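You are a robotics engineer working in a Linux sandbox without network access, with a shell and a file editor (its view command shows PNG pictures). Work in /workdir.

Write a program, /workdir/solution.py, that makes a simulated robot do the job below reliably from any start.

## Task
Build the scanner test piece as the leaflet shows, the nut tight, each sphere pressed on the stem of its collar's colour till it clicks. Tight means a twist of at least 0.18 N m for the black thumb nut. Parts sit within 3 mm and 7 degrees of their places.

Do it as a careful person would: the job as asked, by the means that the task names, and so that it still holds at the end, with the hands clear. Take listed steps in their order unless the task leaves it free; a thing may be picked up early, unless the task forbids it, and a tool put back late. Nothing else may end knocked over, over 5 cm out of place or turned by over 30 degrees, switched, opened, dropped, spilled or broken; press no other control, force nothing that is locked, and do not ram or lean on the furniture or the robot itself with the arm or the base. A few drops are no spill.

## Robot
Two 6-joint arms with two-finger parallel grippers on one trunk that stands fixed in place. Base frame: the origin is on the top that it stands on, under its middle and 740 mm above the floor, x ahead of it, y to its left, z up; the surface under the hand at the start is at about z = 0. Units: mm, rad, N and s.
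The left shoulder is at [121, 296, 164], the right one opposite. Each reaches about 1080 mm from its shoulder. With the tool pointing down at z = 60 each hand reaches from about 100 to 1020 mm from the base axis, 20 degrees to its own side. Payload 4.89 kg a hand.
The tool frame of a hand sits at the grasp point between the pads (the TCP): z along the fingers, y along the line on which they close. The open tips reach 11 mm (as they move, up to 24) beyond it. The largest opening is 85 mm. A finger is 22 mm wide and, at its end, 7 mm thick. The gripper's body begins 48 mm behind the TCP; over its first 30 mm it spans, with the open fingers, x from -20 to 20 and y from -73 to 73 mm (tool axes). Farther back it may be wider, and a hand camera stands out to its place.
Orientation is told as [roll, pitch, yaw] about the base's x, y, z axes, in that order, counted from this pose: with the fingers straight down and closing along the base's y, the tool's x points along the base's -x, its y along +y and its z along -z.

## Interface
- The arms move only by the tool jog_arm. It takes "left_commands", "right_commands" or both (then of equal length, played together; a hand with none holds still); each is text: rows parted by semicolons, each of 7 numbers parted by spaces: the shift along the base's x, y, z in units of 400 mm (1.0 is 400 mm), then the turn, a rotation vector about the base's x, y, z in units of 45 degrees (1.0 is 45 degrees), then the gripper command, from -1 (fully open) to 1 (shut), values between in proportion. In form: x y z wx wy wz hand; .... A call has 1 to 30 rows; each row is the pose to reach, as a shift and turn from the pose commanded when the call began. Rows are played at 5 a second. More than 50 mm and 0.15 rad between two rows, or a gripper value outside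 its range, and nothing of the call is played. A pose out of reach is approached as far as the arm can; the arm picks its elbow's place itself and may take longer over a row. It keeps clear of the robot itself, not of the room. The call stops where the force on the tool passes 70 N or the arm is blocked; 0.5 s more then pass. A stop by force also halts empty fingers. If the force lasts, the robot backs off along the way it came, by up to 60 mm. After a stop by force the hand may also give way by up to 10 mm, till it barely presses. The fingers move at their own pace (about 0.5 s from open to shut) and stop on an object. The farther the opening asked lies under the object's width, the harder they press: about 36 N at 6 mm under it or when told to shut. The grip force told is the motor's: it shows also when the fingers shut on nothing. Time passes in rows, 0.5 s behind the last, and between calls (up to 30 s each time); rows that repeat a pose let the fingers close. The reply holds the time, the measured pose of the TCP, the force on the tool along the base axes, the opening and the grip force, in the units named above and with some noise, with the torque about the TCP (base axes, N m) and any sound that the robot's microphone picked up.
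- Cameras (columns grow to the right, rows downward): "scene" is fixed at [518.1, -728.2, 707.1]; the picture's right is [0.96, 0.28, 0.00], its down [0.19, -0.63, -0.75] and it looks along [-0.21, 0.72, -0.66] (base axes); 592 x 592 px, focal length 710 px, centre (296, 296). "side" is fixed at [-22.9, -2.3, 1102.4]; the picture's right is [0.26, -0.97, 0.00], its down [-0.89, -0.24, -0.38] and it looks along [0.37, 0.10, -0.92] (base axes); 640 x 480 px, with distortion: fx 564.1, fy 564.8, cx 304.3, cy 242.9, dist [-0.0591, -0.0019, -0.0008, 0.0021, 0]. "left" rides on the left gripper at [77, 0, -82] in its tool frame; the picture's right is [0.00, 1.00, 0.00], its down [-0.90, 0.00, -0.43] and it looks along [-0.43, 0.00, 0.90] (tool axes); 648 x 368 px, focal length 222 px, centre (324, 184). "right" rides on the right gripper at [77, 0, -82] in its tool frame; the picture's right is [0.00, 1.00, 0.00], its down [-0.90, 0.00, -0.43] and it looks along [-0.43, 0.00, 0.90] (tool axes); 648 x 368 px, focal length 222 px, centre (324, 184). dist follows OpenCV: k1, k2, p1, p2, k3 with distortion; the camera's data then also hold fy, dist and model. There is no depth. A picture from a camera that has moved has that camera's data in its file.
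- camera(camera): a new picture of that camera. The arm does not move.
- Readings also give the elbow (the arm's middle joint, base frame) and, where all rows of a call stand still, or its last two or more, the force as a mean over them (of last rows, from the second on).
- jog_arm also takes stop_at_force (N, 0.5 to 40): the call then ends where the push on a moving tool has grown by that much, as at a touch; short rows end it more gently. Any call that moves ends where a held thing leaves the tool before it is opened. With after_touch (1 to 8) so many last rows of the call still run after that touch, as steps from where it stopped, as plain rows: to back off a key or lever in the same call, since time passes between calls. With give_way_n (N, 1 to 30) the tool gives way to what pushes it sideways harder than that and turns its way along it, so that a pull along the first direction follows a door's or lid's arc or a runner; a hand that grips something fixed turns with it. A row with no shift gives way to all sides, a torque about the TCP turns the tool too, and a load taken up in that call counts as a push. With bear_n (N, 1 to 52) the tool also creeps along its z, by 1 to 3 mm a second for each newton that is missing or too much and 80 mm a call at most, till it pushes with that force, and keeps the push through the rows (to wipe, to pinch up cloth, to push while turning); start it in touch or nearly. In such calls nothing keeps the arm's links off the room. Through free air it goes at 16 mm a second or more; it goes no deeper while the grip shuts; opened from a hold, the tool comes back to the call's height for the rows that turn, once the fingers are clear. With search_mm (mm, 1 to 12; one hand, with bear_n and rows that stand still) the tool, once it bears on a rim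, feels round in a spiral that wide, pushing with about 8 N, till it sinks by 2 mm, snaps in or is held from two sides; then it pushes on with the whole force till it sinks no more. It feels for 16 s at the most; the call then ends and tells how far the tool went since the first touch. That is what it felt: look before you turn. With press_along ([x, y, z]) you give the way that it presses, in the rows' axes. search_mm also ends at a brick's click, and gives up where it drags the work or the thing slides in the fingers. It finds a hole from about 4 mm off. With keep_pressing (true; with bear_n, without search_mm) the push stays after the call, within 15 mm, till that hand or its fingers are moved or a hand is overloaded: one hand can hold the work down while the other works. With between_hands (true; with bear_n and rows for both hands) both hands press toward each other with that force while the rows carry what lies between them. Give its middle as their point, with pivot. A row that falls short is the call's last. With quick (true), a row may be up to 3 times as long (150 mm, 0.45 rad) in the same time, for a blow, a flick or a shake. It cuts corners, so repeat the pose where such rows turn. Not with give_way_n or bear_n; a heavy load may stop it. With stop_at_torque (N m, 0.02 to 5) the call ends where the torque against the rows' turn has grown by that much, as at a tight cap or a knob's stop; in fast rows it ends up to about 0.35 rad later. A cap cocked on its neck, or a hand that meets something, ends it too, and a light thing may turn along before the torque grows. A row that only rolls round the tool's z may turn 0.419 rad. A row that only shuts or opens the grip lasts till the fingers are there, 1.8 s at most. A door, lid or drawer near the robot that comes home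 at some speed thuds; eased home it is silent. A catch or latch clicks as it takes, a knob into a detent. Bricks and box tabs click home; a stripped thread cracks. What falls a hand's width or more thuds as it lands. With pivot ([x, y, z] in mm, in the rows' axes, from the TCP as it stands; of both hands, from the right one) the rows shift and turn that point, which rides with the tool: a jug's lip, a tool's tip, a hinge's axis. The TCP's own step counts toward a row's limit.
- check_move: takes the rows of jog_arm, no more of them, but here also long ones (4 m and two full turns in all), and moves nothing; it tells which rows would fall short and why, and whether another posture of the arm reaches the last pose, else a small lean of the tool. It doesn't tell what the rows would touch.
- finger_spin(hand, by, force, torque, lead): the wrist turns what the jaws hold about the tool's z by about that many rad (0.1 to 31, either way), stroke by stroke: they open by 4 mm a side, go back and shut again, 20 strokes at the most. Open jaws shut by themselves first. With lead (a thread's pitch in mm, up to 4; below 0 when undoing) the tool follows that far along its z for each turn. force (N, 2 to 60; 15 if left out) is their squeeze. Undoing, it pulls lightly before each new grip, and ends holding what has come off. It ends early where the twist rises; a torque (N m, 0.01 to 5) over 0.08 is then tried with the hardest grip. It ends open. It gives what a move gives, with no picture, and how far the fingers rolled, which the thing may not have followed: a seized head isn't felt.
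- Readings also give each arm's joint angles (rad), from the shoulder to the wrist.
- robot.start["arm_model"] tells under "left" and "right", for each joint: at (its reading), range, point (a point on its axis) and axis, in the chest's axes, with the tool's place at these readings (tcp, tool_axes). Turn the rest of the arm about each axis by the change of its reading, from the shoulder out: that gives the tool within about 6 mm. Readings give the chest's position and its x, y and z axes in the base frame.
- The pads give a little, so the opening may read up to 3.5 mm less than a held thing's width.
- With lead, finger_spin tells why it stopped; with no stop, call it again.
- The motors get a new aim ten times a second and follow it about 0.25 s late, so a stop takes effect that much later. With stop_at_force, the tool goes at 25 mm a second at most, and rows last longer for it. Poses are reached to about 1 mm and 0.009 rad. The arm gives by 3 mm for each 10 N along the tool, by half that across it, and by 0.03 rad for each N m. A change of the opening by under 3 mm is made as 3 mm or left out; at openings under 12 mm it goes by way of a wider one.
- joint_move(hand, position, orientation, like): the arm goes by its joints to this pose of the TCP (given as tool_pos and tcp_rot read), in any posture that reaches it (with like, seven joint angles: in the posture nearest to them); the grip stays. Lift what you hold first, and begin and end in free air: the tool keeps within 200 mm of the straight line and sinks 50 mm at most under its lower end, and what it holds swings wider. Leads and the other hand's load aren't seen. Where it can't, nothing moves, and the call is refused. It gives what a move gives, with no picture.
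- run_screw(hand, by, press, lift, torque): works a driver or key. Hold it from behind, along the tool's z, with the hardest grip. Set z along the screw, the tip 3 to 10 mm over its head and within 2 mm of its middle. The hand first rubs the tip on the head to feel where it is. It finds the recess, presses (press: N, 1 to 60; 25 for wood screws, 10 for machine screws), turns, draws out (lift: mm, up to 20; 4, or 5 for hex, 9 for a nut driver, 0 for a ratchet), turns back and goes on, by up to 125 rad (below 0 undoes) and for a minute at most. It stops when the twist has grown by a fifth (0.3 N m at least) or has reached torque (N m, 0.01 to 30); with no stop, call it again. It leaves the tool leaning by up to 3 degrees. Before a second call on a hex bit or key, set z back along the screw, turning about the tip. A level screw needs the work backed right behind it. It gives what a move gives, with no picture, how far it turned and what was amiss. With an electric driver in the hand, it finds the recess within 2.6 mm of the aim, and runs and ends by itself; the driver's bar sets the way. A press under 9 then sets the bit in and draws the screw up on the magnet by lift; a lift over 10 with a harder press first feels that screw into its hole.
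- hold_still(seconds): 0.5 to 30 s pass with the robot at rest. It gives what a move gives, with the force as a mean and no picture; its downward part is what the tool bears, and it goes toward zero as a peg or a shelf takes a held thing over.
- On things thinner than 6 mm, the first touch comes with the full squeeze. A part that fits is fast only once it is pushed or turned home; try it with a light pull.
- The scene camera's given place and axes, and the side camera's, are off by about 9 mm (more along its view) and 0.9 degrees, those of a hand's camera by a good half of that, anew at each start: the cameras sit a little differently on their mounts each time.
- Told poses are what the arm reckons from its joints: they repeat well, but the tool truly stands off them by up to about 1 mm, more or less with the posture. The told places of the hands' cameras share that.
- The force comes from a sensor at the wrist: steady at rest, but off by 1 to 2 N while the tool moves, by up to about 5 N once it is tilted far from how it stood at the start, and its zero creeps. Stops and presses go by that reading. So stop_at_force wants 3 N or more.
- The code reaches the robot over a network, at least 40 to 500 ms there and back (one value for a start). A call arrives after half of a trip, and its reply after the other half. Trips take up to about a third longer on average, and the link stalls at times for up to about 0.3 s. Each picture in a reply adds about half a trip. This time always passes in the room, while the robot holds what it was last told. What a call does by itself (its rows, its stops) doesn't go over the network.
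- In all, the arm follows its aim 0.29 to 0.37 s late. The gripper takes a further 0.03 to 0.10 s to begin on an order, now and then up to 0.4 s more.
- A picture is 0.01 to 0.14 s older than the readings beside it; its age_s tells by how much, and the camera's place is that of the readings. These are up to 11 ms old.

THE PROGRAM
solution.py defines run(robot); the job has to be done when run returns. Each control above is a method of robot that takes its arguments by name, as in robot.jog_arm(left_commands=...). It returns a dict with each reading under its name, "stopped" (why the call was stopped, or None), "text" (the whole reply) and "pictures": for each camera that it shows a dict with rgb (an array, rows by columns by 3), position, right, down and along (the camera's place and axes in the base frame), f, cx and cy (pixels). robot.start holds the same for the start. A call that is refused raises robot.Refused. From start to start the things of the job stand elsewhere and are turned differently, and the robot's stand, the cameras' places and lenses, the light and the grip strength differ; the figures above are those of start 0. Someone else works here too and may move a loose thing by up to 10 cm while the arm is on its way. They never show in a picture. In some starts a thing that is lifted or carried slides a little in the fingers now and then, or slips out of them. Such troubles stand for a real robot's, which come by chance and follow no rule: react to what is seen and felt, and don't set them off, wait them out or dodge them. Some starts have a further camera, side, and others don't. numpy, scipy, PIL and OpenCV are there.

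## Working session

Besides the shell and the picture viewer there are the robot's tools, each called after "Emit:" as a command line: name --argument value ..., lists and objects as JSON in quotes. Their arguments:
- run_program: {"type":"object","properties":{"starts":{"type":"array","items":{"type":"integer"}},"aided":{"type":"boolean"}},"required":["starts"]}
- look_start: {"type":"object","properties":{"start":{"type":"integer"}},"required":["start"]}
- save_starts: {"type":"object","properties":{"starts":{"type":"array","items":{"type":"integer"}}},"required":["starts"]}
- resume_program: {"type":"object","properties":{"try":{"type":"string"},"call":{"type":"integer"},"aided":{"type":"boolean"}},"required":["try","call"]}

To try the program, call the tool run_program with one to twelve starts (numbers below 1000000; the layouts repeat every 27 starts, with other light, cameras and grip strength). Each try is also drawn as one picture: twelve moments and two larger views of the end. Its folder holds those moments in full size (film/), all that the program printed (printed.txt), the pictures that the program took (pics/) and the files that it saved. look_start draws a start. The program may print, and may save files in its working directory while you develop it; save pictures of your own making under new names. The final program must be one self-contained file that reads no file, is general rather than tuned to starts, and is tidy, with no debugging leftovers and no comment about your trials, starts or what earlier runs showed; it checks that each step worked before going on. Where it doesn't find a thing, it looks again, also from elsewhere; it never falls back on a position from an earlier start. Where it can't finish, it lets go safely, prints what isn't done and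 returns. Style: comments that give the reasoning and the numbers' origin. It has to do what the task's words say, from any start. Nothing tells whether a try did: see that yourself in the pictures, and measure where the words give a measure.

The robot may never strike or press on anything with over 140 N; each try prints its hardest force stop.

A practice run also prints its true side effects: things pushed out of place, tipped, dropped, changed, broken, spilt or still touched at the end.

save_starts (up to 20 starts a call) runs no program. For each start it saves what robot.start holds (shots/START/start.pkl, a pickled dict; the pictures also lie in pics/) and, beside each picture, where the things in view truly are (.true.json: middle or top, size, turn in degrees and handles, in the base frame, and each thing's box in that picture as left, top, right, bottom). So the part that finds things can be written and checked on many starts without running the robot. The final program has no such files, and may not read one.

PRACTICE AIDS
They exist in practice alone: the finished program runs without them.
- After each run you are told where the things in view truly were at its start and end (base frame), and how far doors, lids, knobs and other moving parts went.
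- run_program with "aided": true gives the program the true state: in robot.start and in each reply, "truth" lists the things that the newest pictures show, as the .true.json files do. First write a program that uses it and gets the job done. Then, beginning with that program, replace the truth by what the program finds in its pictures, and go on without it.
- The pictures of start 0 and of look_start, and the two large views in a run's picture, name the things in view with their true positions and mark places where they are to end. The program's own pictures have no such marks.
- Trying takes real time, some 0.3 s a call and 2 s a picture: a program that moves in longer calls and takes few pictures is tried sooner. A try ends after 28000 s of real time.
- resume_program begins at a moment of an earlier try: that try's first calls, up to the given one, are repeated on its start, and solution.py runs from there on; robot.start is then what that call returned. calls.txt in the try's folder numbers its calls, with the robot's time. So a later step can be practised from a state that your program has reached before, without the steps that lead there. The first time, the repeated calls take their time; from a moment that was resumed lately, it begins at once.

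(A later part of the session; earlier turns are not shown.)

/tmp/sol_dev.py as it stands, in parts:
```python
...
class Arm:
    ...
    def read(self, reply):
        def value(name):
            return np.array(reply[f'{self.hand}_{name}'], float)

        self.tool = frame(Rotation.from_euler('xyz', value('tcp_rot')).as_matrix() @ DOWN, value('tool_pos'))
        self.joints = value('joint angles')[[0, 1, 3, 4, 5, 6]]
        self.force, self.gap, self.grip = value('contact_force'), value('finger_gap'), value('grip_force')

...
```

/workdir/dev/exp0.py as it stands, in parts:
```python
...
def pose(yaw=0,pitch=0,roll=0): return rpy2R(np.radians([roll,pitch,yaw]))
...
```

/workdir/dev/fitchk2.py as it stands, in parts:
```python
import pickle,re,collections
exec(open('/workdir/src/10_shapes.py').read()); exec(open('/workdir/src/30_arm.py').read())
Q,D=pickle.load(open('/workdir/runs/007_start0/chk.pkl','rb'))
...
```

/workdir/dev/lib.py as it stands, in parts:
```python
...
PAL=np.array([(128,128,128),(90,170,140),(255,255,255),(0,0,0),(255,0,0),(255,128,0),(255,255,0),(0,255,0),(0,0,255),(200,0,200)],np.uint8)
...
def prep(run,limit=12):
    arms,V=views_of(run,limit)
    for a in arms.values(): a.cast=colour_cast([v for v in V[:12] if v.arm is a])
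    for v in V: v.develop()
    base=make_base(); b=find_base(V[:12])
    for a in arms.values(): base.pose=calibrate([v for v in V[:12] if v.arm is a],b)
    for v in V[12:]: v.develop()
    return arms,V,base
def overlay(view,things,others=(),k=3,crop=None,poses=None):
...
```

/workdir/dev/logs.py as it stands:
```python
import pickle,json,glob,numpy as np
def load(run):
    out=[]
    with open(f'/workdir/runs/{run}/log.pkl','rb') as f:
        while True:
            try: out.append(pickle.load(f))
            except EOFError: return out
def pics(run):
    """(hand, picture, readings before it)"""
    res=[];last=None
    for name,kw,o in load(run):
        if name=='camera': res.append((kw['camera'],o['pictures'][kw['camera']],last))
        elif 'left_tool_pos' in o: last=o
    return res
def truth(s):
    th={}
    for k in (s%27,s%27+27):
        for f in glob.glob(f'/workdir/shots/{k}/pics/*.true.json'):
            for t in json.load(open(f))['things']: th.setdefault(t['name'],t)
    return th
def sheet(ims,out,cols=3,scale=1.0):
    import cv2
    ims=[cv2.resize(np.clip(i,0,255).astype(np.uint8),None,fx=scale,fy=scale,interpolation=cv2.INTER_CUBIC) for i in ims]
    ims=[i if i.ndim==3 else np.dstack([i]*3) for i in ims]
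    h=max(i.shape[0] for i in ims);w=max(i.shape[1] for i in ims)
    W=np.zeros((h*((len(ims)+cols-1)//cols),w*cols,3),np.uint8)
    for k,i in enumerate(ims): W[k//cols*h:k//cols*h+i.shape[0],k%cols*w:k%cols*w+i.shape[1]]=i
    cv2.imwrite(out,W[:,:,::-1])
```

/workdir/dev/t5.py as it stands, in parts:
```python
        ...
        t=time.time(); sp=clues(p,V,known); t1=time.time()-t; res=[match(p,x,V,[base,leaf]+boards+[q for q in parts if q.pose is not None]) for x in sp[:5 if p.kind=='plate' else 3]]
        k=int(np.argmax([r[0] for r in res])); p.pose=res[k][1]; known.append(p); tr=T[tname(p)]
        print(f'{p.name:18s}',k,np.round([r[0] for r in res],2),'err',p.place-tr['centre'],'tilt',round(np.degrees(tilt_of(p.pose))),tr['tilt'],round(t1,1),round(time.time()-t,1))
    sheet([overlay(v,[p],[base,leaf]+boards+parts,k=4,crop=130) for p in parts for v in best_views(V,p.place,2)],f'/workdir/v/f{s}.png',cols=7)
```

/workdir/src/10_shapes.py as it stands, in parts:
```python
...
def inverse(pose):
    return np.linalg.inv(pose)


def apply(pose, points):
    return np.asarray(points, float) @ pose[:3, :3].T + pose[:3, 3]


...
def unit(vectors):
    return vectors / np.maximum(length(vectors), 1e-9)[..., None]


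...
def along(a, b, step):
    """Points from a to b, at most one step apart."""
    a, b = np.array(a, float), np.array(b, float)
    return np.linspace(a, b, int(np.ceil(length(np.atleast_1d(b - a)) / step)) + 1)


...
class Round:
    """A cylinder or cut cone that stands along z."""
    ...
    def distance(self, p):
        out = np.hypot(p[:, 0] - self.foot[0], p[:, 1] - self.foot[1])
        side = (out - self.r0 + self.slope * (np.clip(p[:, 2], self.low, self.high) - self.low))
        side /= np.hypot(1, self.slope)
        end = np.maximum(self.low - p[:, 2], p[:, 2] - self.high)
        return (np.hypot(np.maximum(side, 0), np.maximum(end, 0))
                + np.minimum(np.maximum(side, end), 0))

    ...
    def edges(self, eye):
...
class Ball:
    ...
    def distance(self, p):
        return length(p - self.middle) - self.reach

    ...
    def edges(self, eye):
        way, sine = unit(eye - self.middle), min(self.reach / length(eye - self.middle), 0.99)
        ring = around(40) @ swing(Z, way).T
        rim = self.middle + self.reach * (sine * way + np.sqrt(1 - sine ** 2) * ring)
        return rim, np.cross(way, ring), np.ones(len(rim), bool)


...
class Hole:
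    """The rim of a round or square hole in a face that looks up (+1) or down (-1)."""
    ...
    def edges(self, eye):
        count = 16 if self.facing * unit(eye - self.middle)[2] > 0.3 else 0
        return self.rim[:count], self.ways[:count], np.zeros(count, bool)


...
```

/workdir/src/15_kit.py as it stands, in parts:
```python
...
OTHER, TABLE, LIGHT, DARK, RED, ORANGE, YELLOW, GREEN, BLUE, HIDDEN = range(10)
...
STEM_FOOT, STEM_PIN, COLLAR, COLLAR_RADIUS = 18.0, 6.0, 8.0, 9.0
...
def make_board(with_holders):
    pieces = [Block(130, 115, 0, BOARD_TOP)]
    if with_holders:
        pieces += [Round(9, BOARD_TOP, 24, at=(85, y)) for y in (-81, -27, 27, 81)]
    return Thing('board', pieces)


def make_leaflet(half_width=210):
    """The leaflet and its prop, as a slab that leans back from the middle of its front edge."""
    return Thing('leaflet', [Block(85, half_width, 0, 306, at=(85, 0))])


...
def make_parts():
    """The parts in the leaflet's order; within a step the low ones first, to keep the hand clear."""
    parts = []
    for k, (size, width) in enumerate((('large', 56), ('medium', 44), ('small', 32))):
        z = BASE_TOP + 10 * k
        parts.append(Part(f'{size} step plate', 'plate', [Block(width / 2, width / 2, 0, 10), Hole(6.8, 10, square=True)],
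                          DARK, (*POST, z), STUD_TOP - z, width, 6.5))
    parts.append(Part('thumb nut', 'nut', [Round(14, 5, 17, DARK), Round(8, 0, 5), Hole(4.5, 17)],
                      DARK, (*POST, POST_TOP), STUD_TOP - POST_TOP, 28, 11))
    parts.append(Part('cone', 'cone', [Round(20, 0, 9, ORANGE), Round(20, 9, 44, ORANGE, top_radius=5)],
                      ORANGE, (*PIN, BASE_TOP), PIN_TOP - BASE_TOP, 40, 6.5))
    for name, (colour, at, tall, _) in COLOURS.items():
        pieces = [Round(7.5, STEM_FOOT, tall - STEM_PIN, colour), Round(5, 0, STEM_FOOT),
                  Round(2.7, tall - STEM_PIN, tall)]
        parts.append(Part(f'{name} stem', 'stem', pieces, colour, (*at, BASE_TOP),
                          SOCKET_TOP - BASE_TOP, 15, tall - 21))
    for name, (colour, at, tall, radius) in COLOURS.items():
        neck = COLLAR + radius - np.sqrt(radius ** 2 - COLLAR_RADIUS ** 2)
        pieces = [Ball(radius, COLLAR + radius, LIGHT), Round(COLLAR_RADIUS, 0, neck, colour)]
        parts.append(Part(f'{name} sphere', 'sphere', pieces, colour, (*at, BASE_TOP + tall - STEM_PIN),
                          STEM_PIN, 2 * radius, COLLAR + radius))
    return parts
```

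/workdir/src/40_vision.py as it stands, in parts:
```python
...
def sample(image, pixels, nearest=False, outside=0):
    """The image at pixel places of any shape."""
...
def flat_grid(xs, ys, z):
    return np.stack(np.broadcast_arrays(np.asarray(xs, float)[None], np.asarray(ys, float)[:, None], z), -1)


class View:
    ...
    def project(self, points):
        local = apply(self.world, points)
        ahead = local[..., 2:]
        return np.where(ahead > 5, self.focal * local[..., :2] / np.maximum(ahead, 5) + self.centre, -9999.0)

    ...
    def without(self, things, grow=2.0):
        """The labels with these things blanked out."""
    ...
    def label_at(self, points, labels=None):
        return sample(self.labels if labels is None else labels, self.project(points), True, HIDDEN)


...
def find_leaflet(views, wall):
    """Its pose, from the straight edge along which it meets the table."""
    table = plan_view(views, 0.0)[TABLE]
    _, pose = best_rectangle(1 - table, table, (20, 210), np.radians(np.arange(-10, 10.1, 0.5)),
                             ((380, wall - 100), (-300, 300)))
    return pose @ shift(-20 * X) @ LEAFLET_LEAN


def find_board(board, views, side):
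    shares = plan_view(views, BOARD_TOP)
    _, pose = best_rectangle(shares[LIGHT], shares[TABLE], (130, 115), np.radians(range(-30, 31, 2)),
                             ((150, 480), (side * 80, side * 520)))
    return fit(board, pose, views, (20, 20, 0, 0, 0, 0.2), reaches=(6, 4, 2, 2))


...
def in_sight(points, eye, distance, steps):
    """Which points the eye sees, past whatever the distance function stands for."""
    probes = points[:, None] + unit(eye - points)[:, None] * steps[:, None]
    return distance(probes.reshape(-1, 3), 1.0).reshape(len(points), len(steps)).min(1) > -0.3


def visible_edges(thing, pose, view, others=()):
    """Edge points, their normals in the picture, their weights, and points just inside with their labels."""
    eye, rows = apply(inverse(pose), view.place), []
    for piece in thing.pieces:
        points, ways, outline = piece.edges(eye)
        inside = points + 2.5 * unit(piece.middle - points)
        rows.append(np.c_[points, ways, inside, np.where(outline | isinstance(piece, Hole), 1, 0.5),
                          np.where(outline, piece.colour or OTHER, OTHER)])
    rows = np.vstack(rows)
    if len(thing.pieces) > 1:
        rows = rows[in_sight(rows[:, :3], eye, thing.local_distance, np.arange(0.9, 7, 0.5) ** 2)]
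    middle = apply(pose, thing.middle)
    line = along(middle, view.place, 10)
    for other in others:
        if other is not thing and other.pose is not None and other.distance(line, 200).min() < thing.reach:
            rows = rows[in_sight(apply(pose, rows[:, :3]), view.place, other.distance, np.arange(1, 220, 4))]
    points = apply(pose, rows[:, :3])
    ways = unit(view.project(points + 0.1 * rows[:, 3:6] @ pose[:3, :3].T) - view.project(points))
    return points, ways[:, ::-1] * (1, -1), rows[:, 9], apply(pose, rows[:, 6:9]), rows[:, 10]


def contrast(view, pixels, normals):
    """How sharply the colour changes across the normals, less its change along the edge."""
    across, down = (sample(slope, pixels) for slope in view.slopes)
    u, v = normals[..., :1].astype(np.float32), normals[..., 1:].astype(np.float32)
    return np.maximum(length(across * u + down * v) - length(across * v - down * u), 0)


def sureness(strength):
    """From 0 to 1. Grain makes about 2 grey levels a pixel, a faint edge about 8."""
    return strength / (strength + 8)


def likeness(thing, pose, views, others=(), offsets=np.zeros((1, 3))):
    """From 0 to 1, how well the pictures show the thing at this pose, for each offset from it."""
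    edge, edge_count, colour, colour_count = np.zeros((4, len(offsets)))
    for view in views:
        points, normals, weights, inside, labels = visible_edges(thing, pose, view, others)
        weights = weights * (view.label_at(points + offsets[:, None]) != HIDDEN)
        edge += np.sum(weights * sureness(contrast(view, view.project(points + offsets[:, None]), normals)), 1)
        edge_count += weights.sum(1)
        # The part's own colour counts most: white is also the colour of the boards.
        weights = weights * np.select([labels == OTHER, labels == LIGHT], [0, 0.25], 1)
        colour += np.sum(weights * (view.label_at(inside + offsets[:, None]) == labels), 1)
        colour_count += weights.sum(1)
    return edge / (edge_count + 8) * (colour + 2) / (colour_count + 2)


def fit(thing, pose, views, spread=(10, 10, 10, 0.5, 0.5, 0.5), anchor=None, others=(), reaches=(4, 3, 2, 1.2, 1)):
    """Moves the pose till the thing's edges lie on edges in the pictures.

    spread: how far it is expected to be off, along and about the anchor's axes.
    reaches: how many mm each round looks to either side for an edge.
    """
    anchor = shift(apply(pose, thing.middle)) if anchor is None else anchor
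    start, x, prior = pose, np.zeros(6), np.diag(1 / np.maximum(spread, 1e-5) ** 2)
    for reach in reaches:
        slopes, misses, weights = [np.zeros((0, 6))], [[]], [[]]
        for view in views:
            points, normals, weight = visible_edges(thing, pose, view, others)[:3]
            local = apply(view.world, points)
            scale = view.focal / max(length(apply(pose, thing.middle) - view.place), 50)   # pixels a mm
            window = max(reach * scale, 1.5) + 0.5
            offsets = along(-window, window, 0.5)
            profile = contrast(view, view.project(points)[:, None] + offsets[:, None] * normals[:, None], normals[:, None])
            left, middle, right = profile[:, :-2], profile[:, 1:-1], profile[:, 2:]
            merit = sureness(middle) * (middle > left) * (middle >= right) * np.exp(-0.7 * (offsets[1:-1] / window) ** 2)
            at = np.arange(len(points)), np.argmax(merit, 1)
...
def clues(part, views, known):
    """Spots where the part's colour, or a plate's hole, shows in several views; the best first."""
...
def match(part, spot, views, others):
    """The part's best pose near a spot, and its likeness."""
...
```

View /workdir/v/a.png

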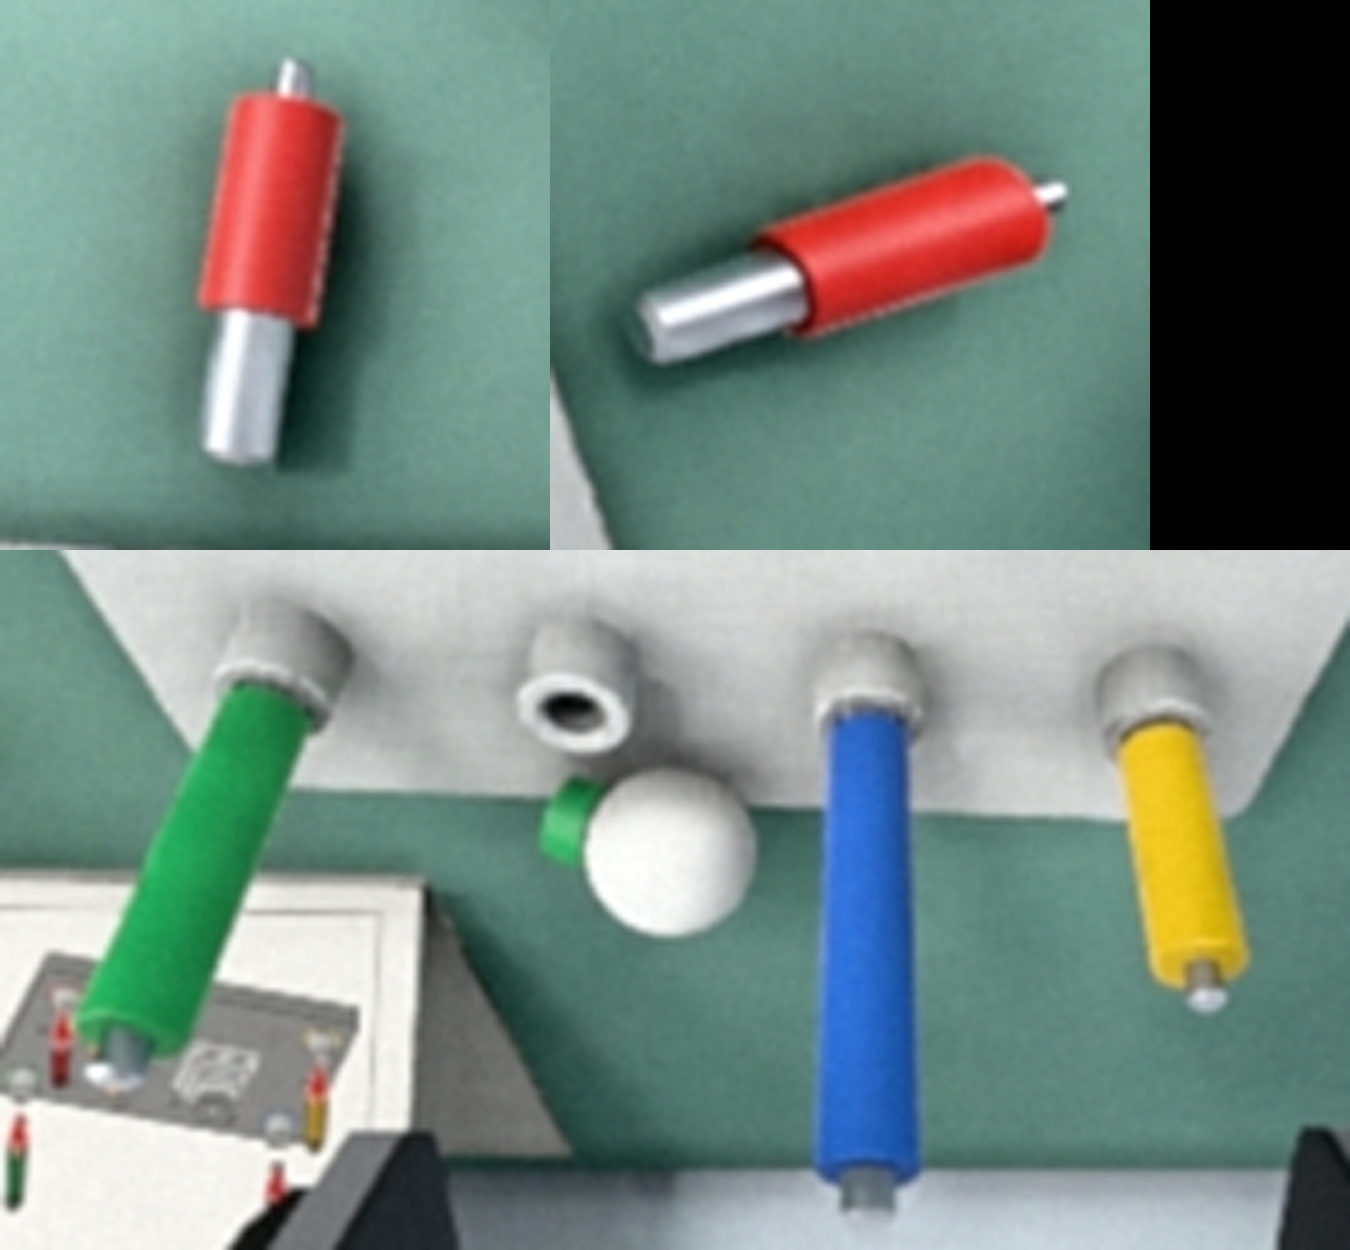

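```bash
cd /workdir && python3 - <<'E'
p='src/40_vision.py'; s=open(p).read()
a=s.index('def visible_edges'); b=s.index('def contrast')
s=s[:a]+'''def visible_edges(thing, pose, view, others=()):
    """Edge points, their normals in the picture, and their weights."""
    eye, rows = apply(inverse(pose), view.place), []
    for piece in thing.pieces:
        points, ways, outline = piece.edges(eye)
        rows.append(np.c_[points, ways, np.where(outline, 1, 0.5)])
    rows = np.vstack(rows)
    if len(thing.pieces) > 1:
        rows = rows[in_sight(rows[:, :3], eye, thing.local_distance, np.arange(0.9, 7, 0.5) ** 2)]
    line = along(apply(pose, thing.middle), view.place, 10)
    for other in others:
        if other is not thing and other.pose is not None and other.distance(line, 200).min() < thing.reach:
            rows = rows[in_sight(apply(pose, rows[:, :3]), view.place, other.distance, np.arange(1, 220, 4))]
    points = apply(pose, rows[:, :3])
    ways = unit(view.project(points + 0.1 * rows[:, 3:6] @ pose[:3, :3].T) - view.project(points))
    return points, ways[:, ::-1] * (1, -1), rows[:, 6]


def coloured(part, pose, view, points):
    """Whether the eye meets a piece of the part's own colour on its way to each point."""
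    eye, points = apply(inverse(pose), view.place), apply(inverse(pose), points)
    probes = (points[:, None] + unit(points - eye)[:, None] * np.arange(-30, 31, 2.0)[:, None]).reshape(-1, 3)
    depth, own = np.full(len(points), np.inf), np.zeros(len(points), bool)
    for piece in part.pieces:
        if not isinstance(piece, Hole):
            inside = piece.distance(probes).reshape(len(points), 31) < 0
            first = np.where(inside.any(1), np.argmax(inside, 1), np.inf)
            own, depth = np.where(first < depth, piece.colour == part.colour, own), np.minimum(first, depth)
    return own


'''+s[b:]
a=s.index('def likeness'); b=s.index('def fit(')
s=s[:a]+'''def likeness(part, pose, views, others=(), offsets=np.zeros((1, 3))):
    """From 0 to 1, how well the pictures show the part at this pose, for each offset from it."""
    edge, edge_count, agreed, disputed = np.zeros((4, len(offsets)))
    for view in views:
        points, normals, weights = visible_edges(part, pose, view, others)
        pixels = view.project(points + offsets[:, None])
        seen = weights * (sample(view.labels, pixels, True, HIDDEN) != HIDDEN)
        edge += np.sum(seen * sureness(contrast(view, pixels, normals)), 1)
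        edge_count += seen.sum(1)
        if part.kind != 'plate':
            # To either side of each edge, the part's colour should show just where it is due.
            across = 2.0 * normals @ view.pose[:3, :2].T
            probes = np.vstack([points + across, points - across])
            due, labels = coloured(part, pose, view, probes), view.label_at(probes + offsets[:, None])
            agreed += np.sum(due & (labels == part.colour), 1)
            disputed += np.sum((due != (labels == part.colour)) & (labels != HIDDEN), 1)
    colour = 1 if part.kind == 'plate' else (agreed + 2) / (agreed + disputed / 2 + 4)
    return edge / (edge_count + 8) * colour


'''+s[b:]
s=s.replace("points, normals, weight = visible_edges(thing, pose, view, others)[:3]","points, normals, weight = visible_edges(thing, pose, view, others)")
open(p,'w').write(s)
p='src/10_shapes.py'; s=open(p).read()
s=s.replace("return self.rim[:count], self.ways[:count], np.zeros(count, bool)","return self.rim[:count], self.ways[:count], np.ones(count, bool)")
open(p,'w').write(s)
p='src/15_kit.py'; s=open(p).read()
s=s.replace("Hole(6.8, 10, square=True)","Hole(7.3, 10, square=True)").replace("Round(7.5, STEM_FOOT, tall - STEM_PIN, colour)","Round(7.3, STEM_FOOT, tall - STEM_PIN, colour, top_radius=6)")
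open(p,'w').write(s)
E
cd dev && sed -i 's/        k=int(np.argmax/        if not res: print(p.name,"no clue"); continue\n&/; s/for p in parts for v in best/for p in parts if p.pose is not None for v in best/' t5.py && python3 t5.py 0 3 | cut -c1-150
```

```text
== 0 walls [745.  692.5] leaf [626.36 -71.07] -4.0 [623.0, -72.0] -4.0 (array([ 355.7, -242.8]), np.float64(-4.2)) (array([361.6, 297. ]), np.float64(
large step plate   0 [0.68 0.37 0.27 0.2  0.27] err [ 0.01  0.2  -0.97] tilt 1 0 0.4 1.8
medium step plate  0 [0.63 0.39 0.23 0.26 0.29] err [ 0.25  0.44 -0.27] tilt 1 0 0.4 1.8
small step plate   0 [0.69 0.36 0.31 0.32 0.32] err [ 0.43 -0.34 -2.13] tilt 15 16 0.4 1.6
thumb nut          0 [0.74 0.19 0.13] err [-0.45  0.47 -1.96] tilt 6 0 0.2 2.0
cone               0 [0.69] err [-0.15 -0.21  1.05] tilt 14 17 0.2 0.9
red stem           1 [0.18 0.56 0.14] err [-0.65  0.27  0.35] tilt 3 0 0.5 2.7
yellow stem        0 [0.54 0.3  0.2 ] err [-1.41 -0.56  1.5 ] tilt 1 0 0.3 2.4
green stem         0 [0.59 0.07 0.21] err [-1.01  0.34  0.18] tilt 1 0 0.4 3.4
blue stem          0 [0.57 0.19 0.21] err [-0.89  0.02  0.26] tilt 1 0 0.4 3.0
red sphere         0 [0.47] err [-0.35 -0.16 -0.53] tilt 66 81 0.2 1.4
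yellow sphere      0 [0.47] err [-1.14 -0.48  0.22] tilt 73 75 0.2 1.3
green sphere       0 [0.48] err [-0.56  0.06 -1.13] tilt 61 59 0.2 1.3
blue sphere        0 [0.3] err [-0.46  0.38 -0.69] tilt 4 0 0.2 1.3
== 3 walls [647.5 692.5] leaf [528.79  -0.11] -1.0 [526.0, -2.0] -1.0 (array([ 234.6, -246.4]), np.float64(3.3)) (array([264.5, 290.4]), np.float64(0.
large step plate   0 [0.75 0.45 0.27 0.22 0.26] err [0.61 0.08 0.68] tilt 1 0 0.5 1.8
medium step plate  0 [0.64 0.36 0.27 0.31 0.32] err [0.7  0.35 0.39] tilt 1 0 0.3 1.8
small step plate   0 [0.7  0.31 0.44 0.41 0.39] err [-0.45  0.47  1.37] tilt 15 16 0.4 1.6
thumb nut          0 [0.72 0.25 0.44] err [ 0.67  0.54 -0.39] tilt 1 0 0.2 1.2
cone               0 [0.69] err [0.21 1.72 2.88] tilt 2 0 0.2 0.9
red stem           0 [0.65 0.12 0.19] err [0.81 0.24 0.96] tilt 1 0 0.4 2.5
yellow stem        0 [0.14 0.03 0.08] err [158.26 -45.73 -29.56] tilt 89 0 0.4 2.1
green stem         0 [0.61 0.11 0.08] err [0.77 0.01 0.13] tilt 1 0 0.4 3.5
blue stem          0 [0.61 0.15 0.14] err [0.81 0.24 0.35] tilt 1 0 0.4 3.9
red sphere         0 [0.52] err [-0.16 -0.03 -0.84] tilt 68 81 0.2 0.8
yellow sphere      0 [0.17 0.08] err [-171.31   21.09    8.68] tilt 101 74 0.2 2.5
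green sphere       0 [0.57 0.09 0.04] err [ 0.06  0.05 -1.06] tilt 68 70 0.2 4.5
blue sphere no clue
```

```bash
cd /workdir/dev && cat > t6.py <<'E'
from lib import *
arms,V,base=prep('010_start3')
leaf=make_leaflet(); leaf.pose=find_leaflet(V,647); parts=make_parts()
for k in (6,10,12): print(parts[k].name,clues(parts[k],V,[base,leaf]))
sheet([PAL[v.without([base,leaf])] for v in V[:6]]+[overlay(v,[parts[9]],k=4,crop=200,poses=[match(parts[9],np.array([147,230,14.]),V,[base])[1]]) for v in V[3:6]],'/workdir/v/a.png',scale=0.8)
E
python3 t6.py
```

```text
yellow stem [array([507.5, 325. ,  10. ]), array([487.5, 270. ,  40. ]), array([490. , 302.5,  40. ]), array([352.5, 370. ,  40. ]), array([357.5, 367.5,  10. ]), array([352.5, 440. ,  10. ]), array([490. , 332.5,  40. ]), array([350., 405.,  40.])]
yellow sphere [array([505. , 322.5,  14. ]), array([355., 370.,  14.]), array([352.5, 435. ,  14. ])]
blue sphere [array([355., 400.,  14.]), array([352.5, 342.5,  14. ]), array([390. , 287.5,  14. ])]
```

View /workdir/v/a.png

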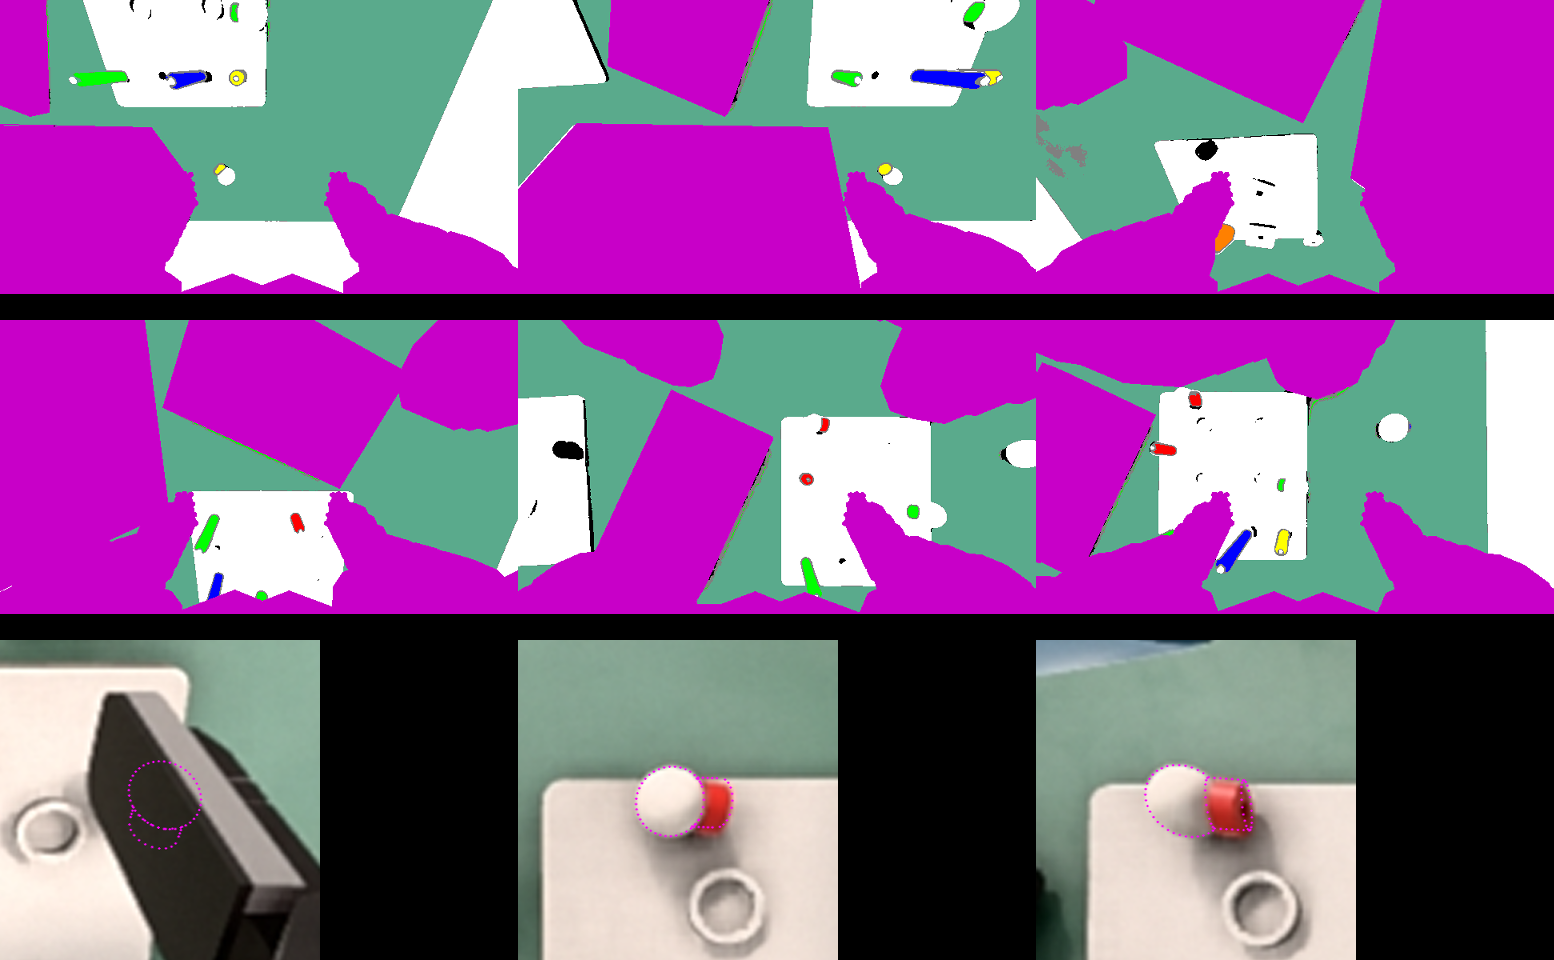

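```bash
cd /workdir/dev && cat > t7.py <<'E'
from lib import *
ims=[]
for s in (3,8):
    arms,V,base=prep(f'010_start{s}')
    b=make_board(True); b.pose=find_board(b,V,1)
    g=apply(b.pose,flat_grid(np.arange(-140,140,.5),np.arange(-125,125,.5),11.))
    for v in (V[4],V[5]) if s==3 else (V[0],V[1]):
        im=sample(v.image,v.project(g)).copy()
        for k in range(-140,140,20): im[:,(k+140)*2]*=(.8 if k else .5)
        for k in range(-120,125,20): im[(k+125)*2]*=(.8 if k else .5)
        ims.append(im)
sheet(ims,'/workdir/v/a.png',cols=2,scale=1.2)
E
python3 t7.py; grep -n "snap" -B6 -A3 ../runs/009_start26/printed.txt | cut -c1-220 | head -40
```

```text
97-  PUSH 4 [229.5  44.2 157.8] [-0.5 -0.9  1.2] True []
98-left t 123.3 to [228.9  44.1 149. ] at [229.3  43.9 157.8] [-0.1  0.   0. ] F [-0.6 -0.2  0.9] gap 39.5 stop stopped in row 3 (left hand): the force on the tool changed by as much as was asked; the commanded pose now 
99-  PUSH 8 [229.3  43.9 157.8] [-0.6 -0.2  0.9] True []
100-left t 124.7 to [228.9  44.1 149. ] at [229.5  44.  157.8] [-0.1  0.   0. ] F [-0.2 -0.3  1.4] gap 39.5 stop stopped in row 3 (left hand): the force on the tool changed by as much as was asked; the commanded pose now
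101-  PUSH 12 [229.5  44.  157.8] [-0.2 -0.3  1.4] True []
102-left t 126.2 to [228.9  44.1 149. ] at [229.2  44.4 156.7] [-0.1  0.1  0. ] F [-0.6 -0.7 -1.1] gap 39.5 stop stopped in row 3 (left hand): the force on the tool changed by as much as was asked; the commanded pose now
103:  PUSH 16 [229.2  44.4 156.7] [-0.6 -0.7 -1.1] True ['heard: snap']
104-left t 127.6 to [228.9  44.1 149. ] at [229.8  43.8 156.4] [ 0.1 -0.4  0. ] F [-0.6 -0.9 17.4] gap 39.5 stop None [] 1.0s
105-  PUSH 20 [229.8  43.8 156.4] [-0.6 -0.9 17.4] False []
106-left t 130.8 to [229.8  43.8 156.4] at [230.2  43.  156.4] [ 0.1 -0.6  0. ] F [-0.6 -0.1 24.5] gap 39.5 stop None [] 2.5s
```

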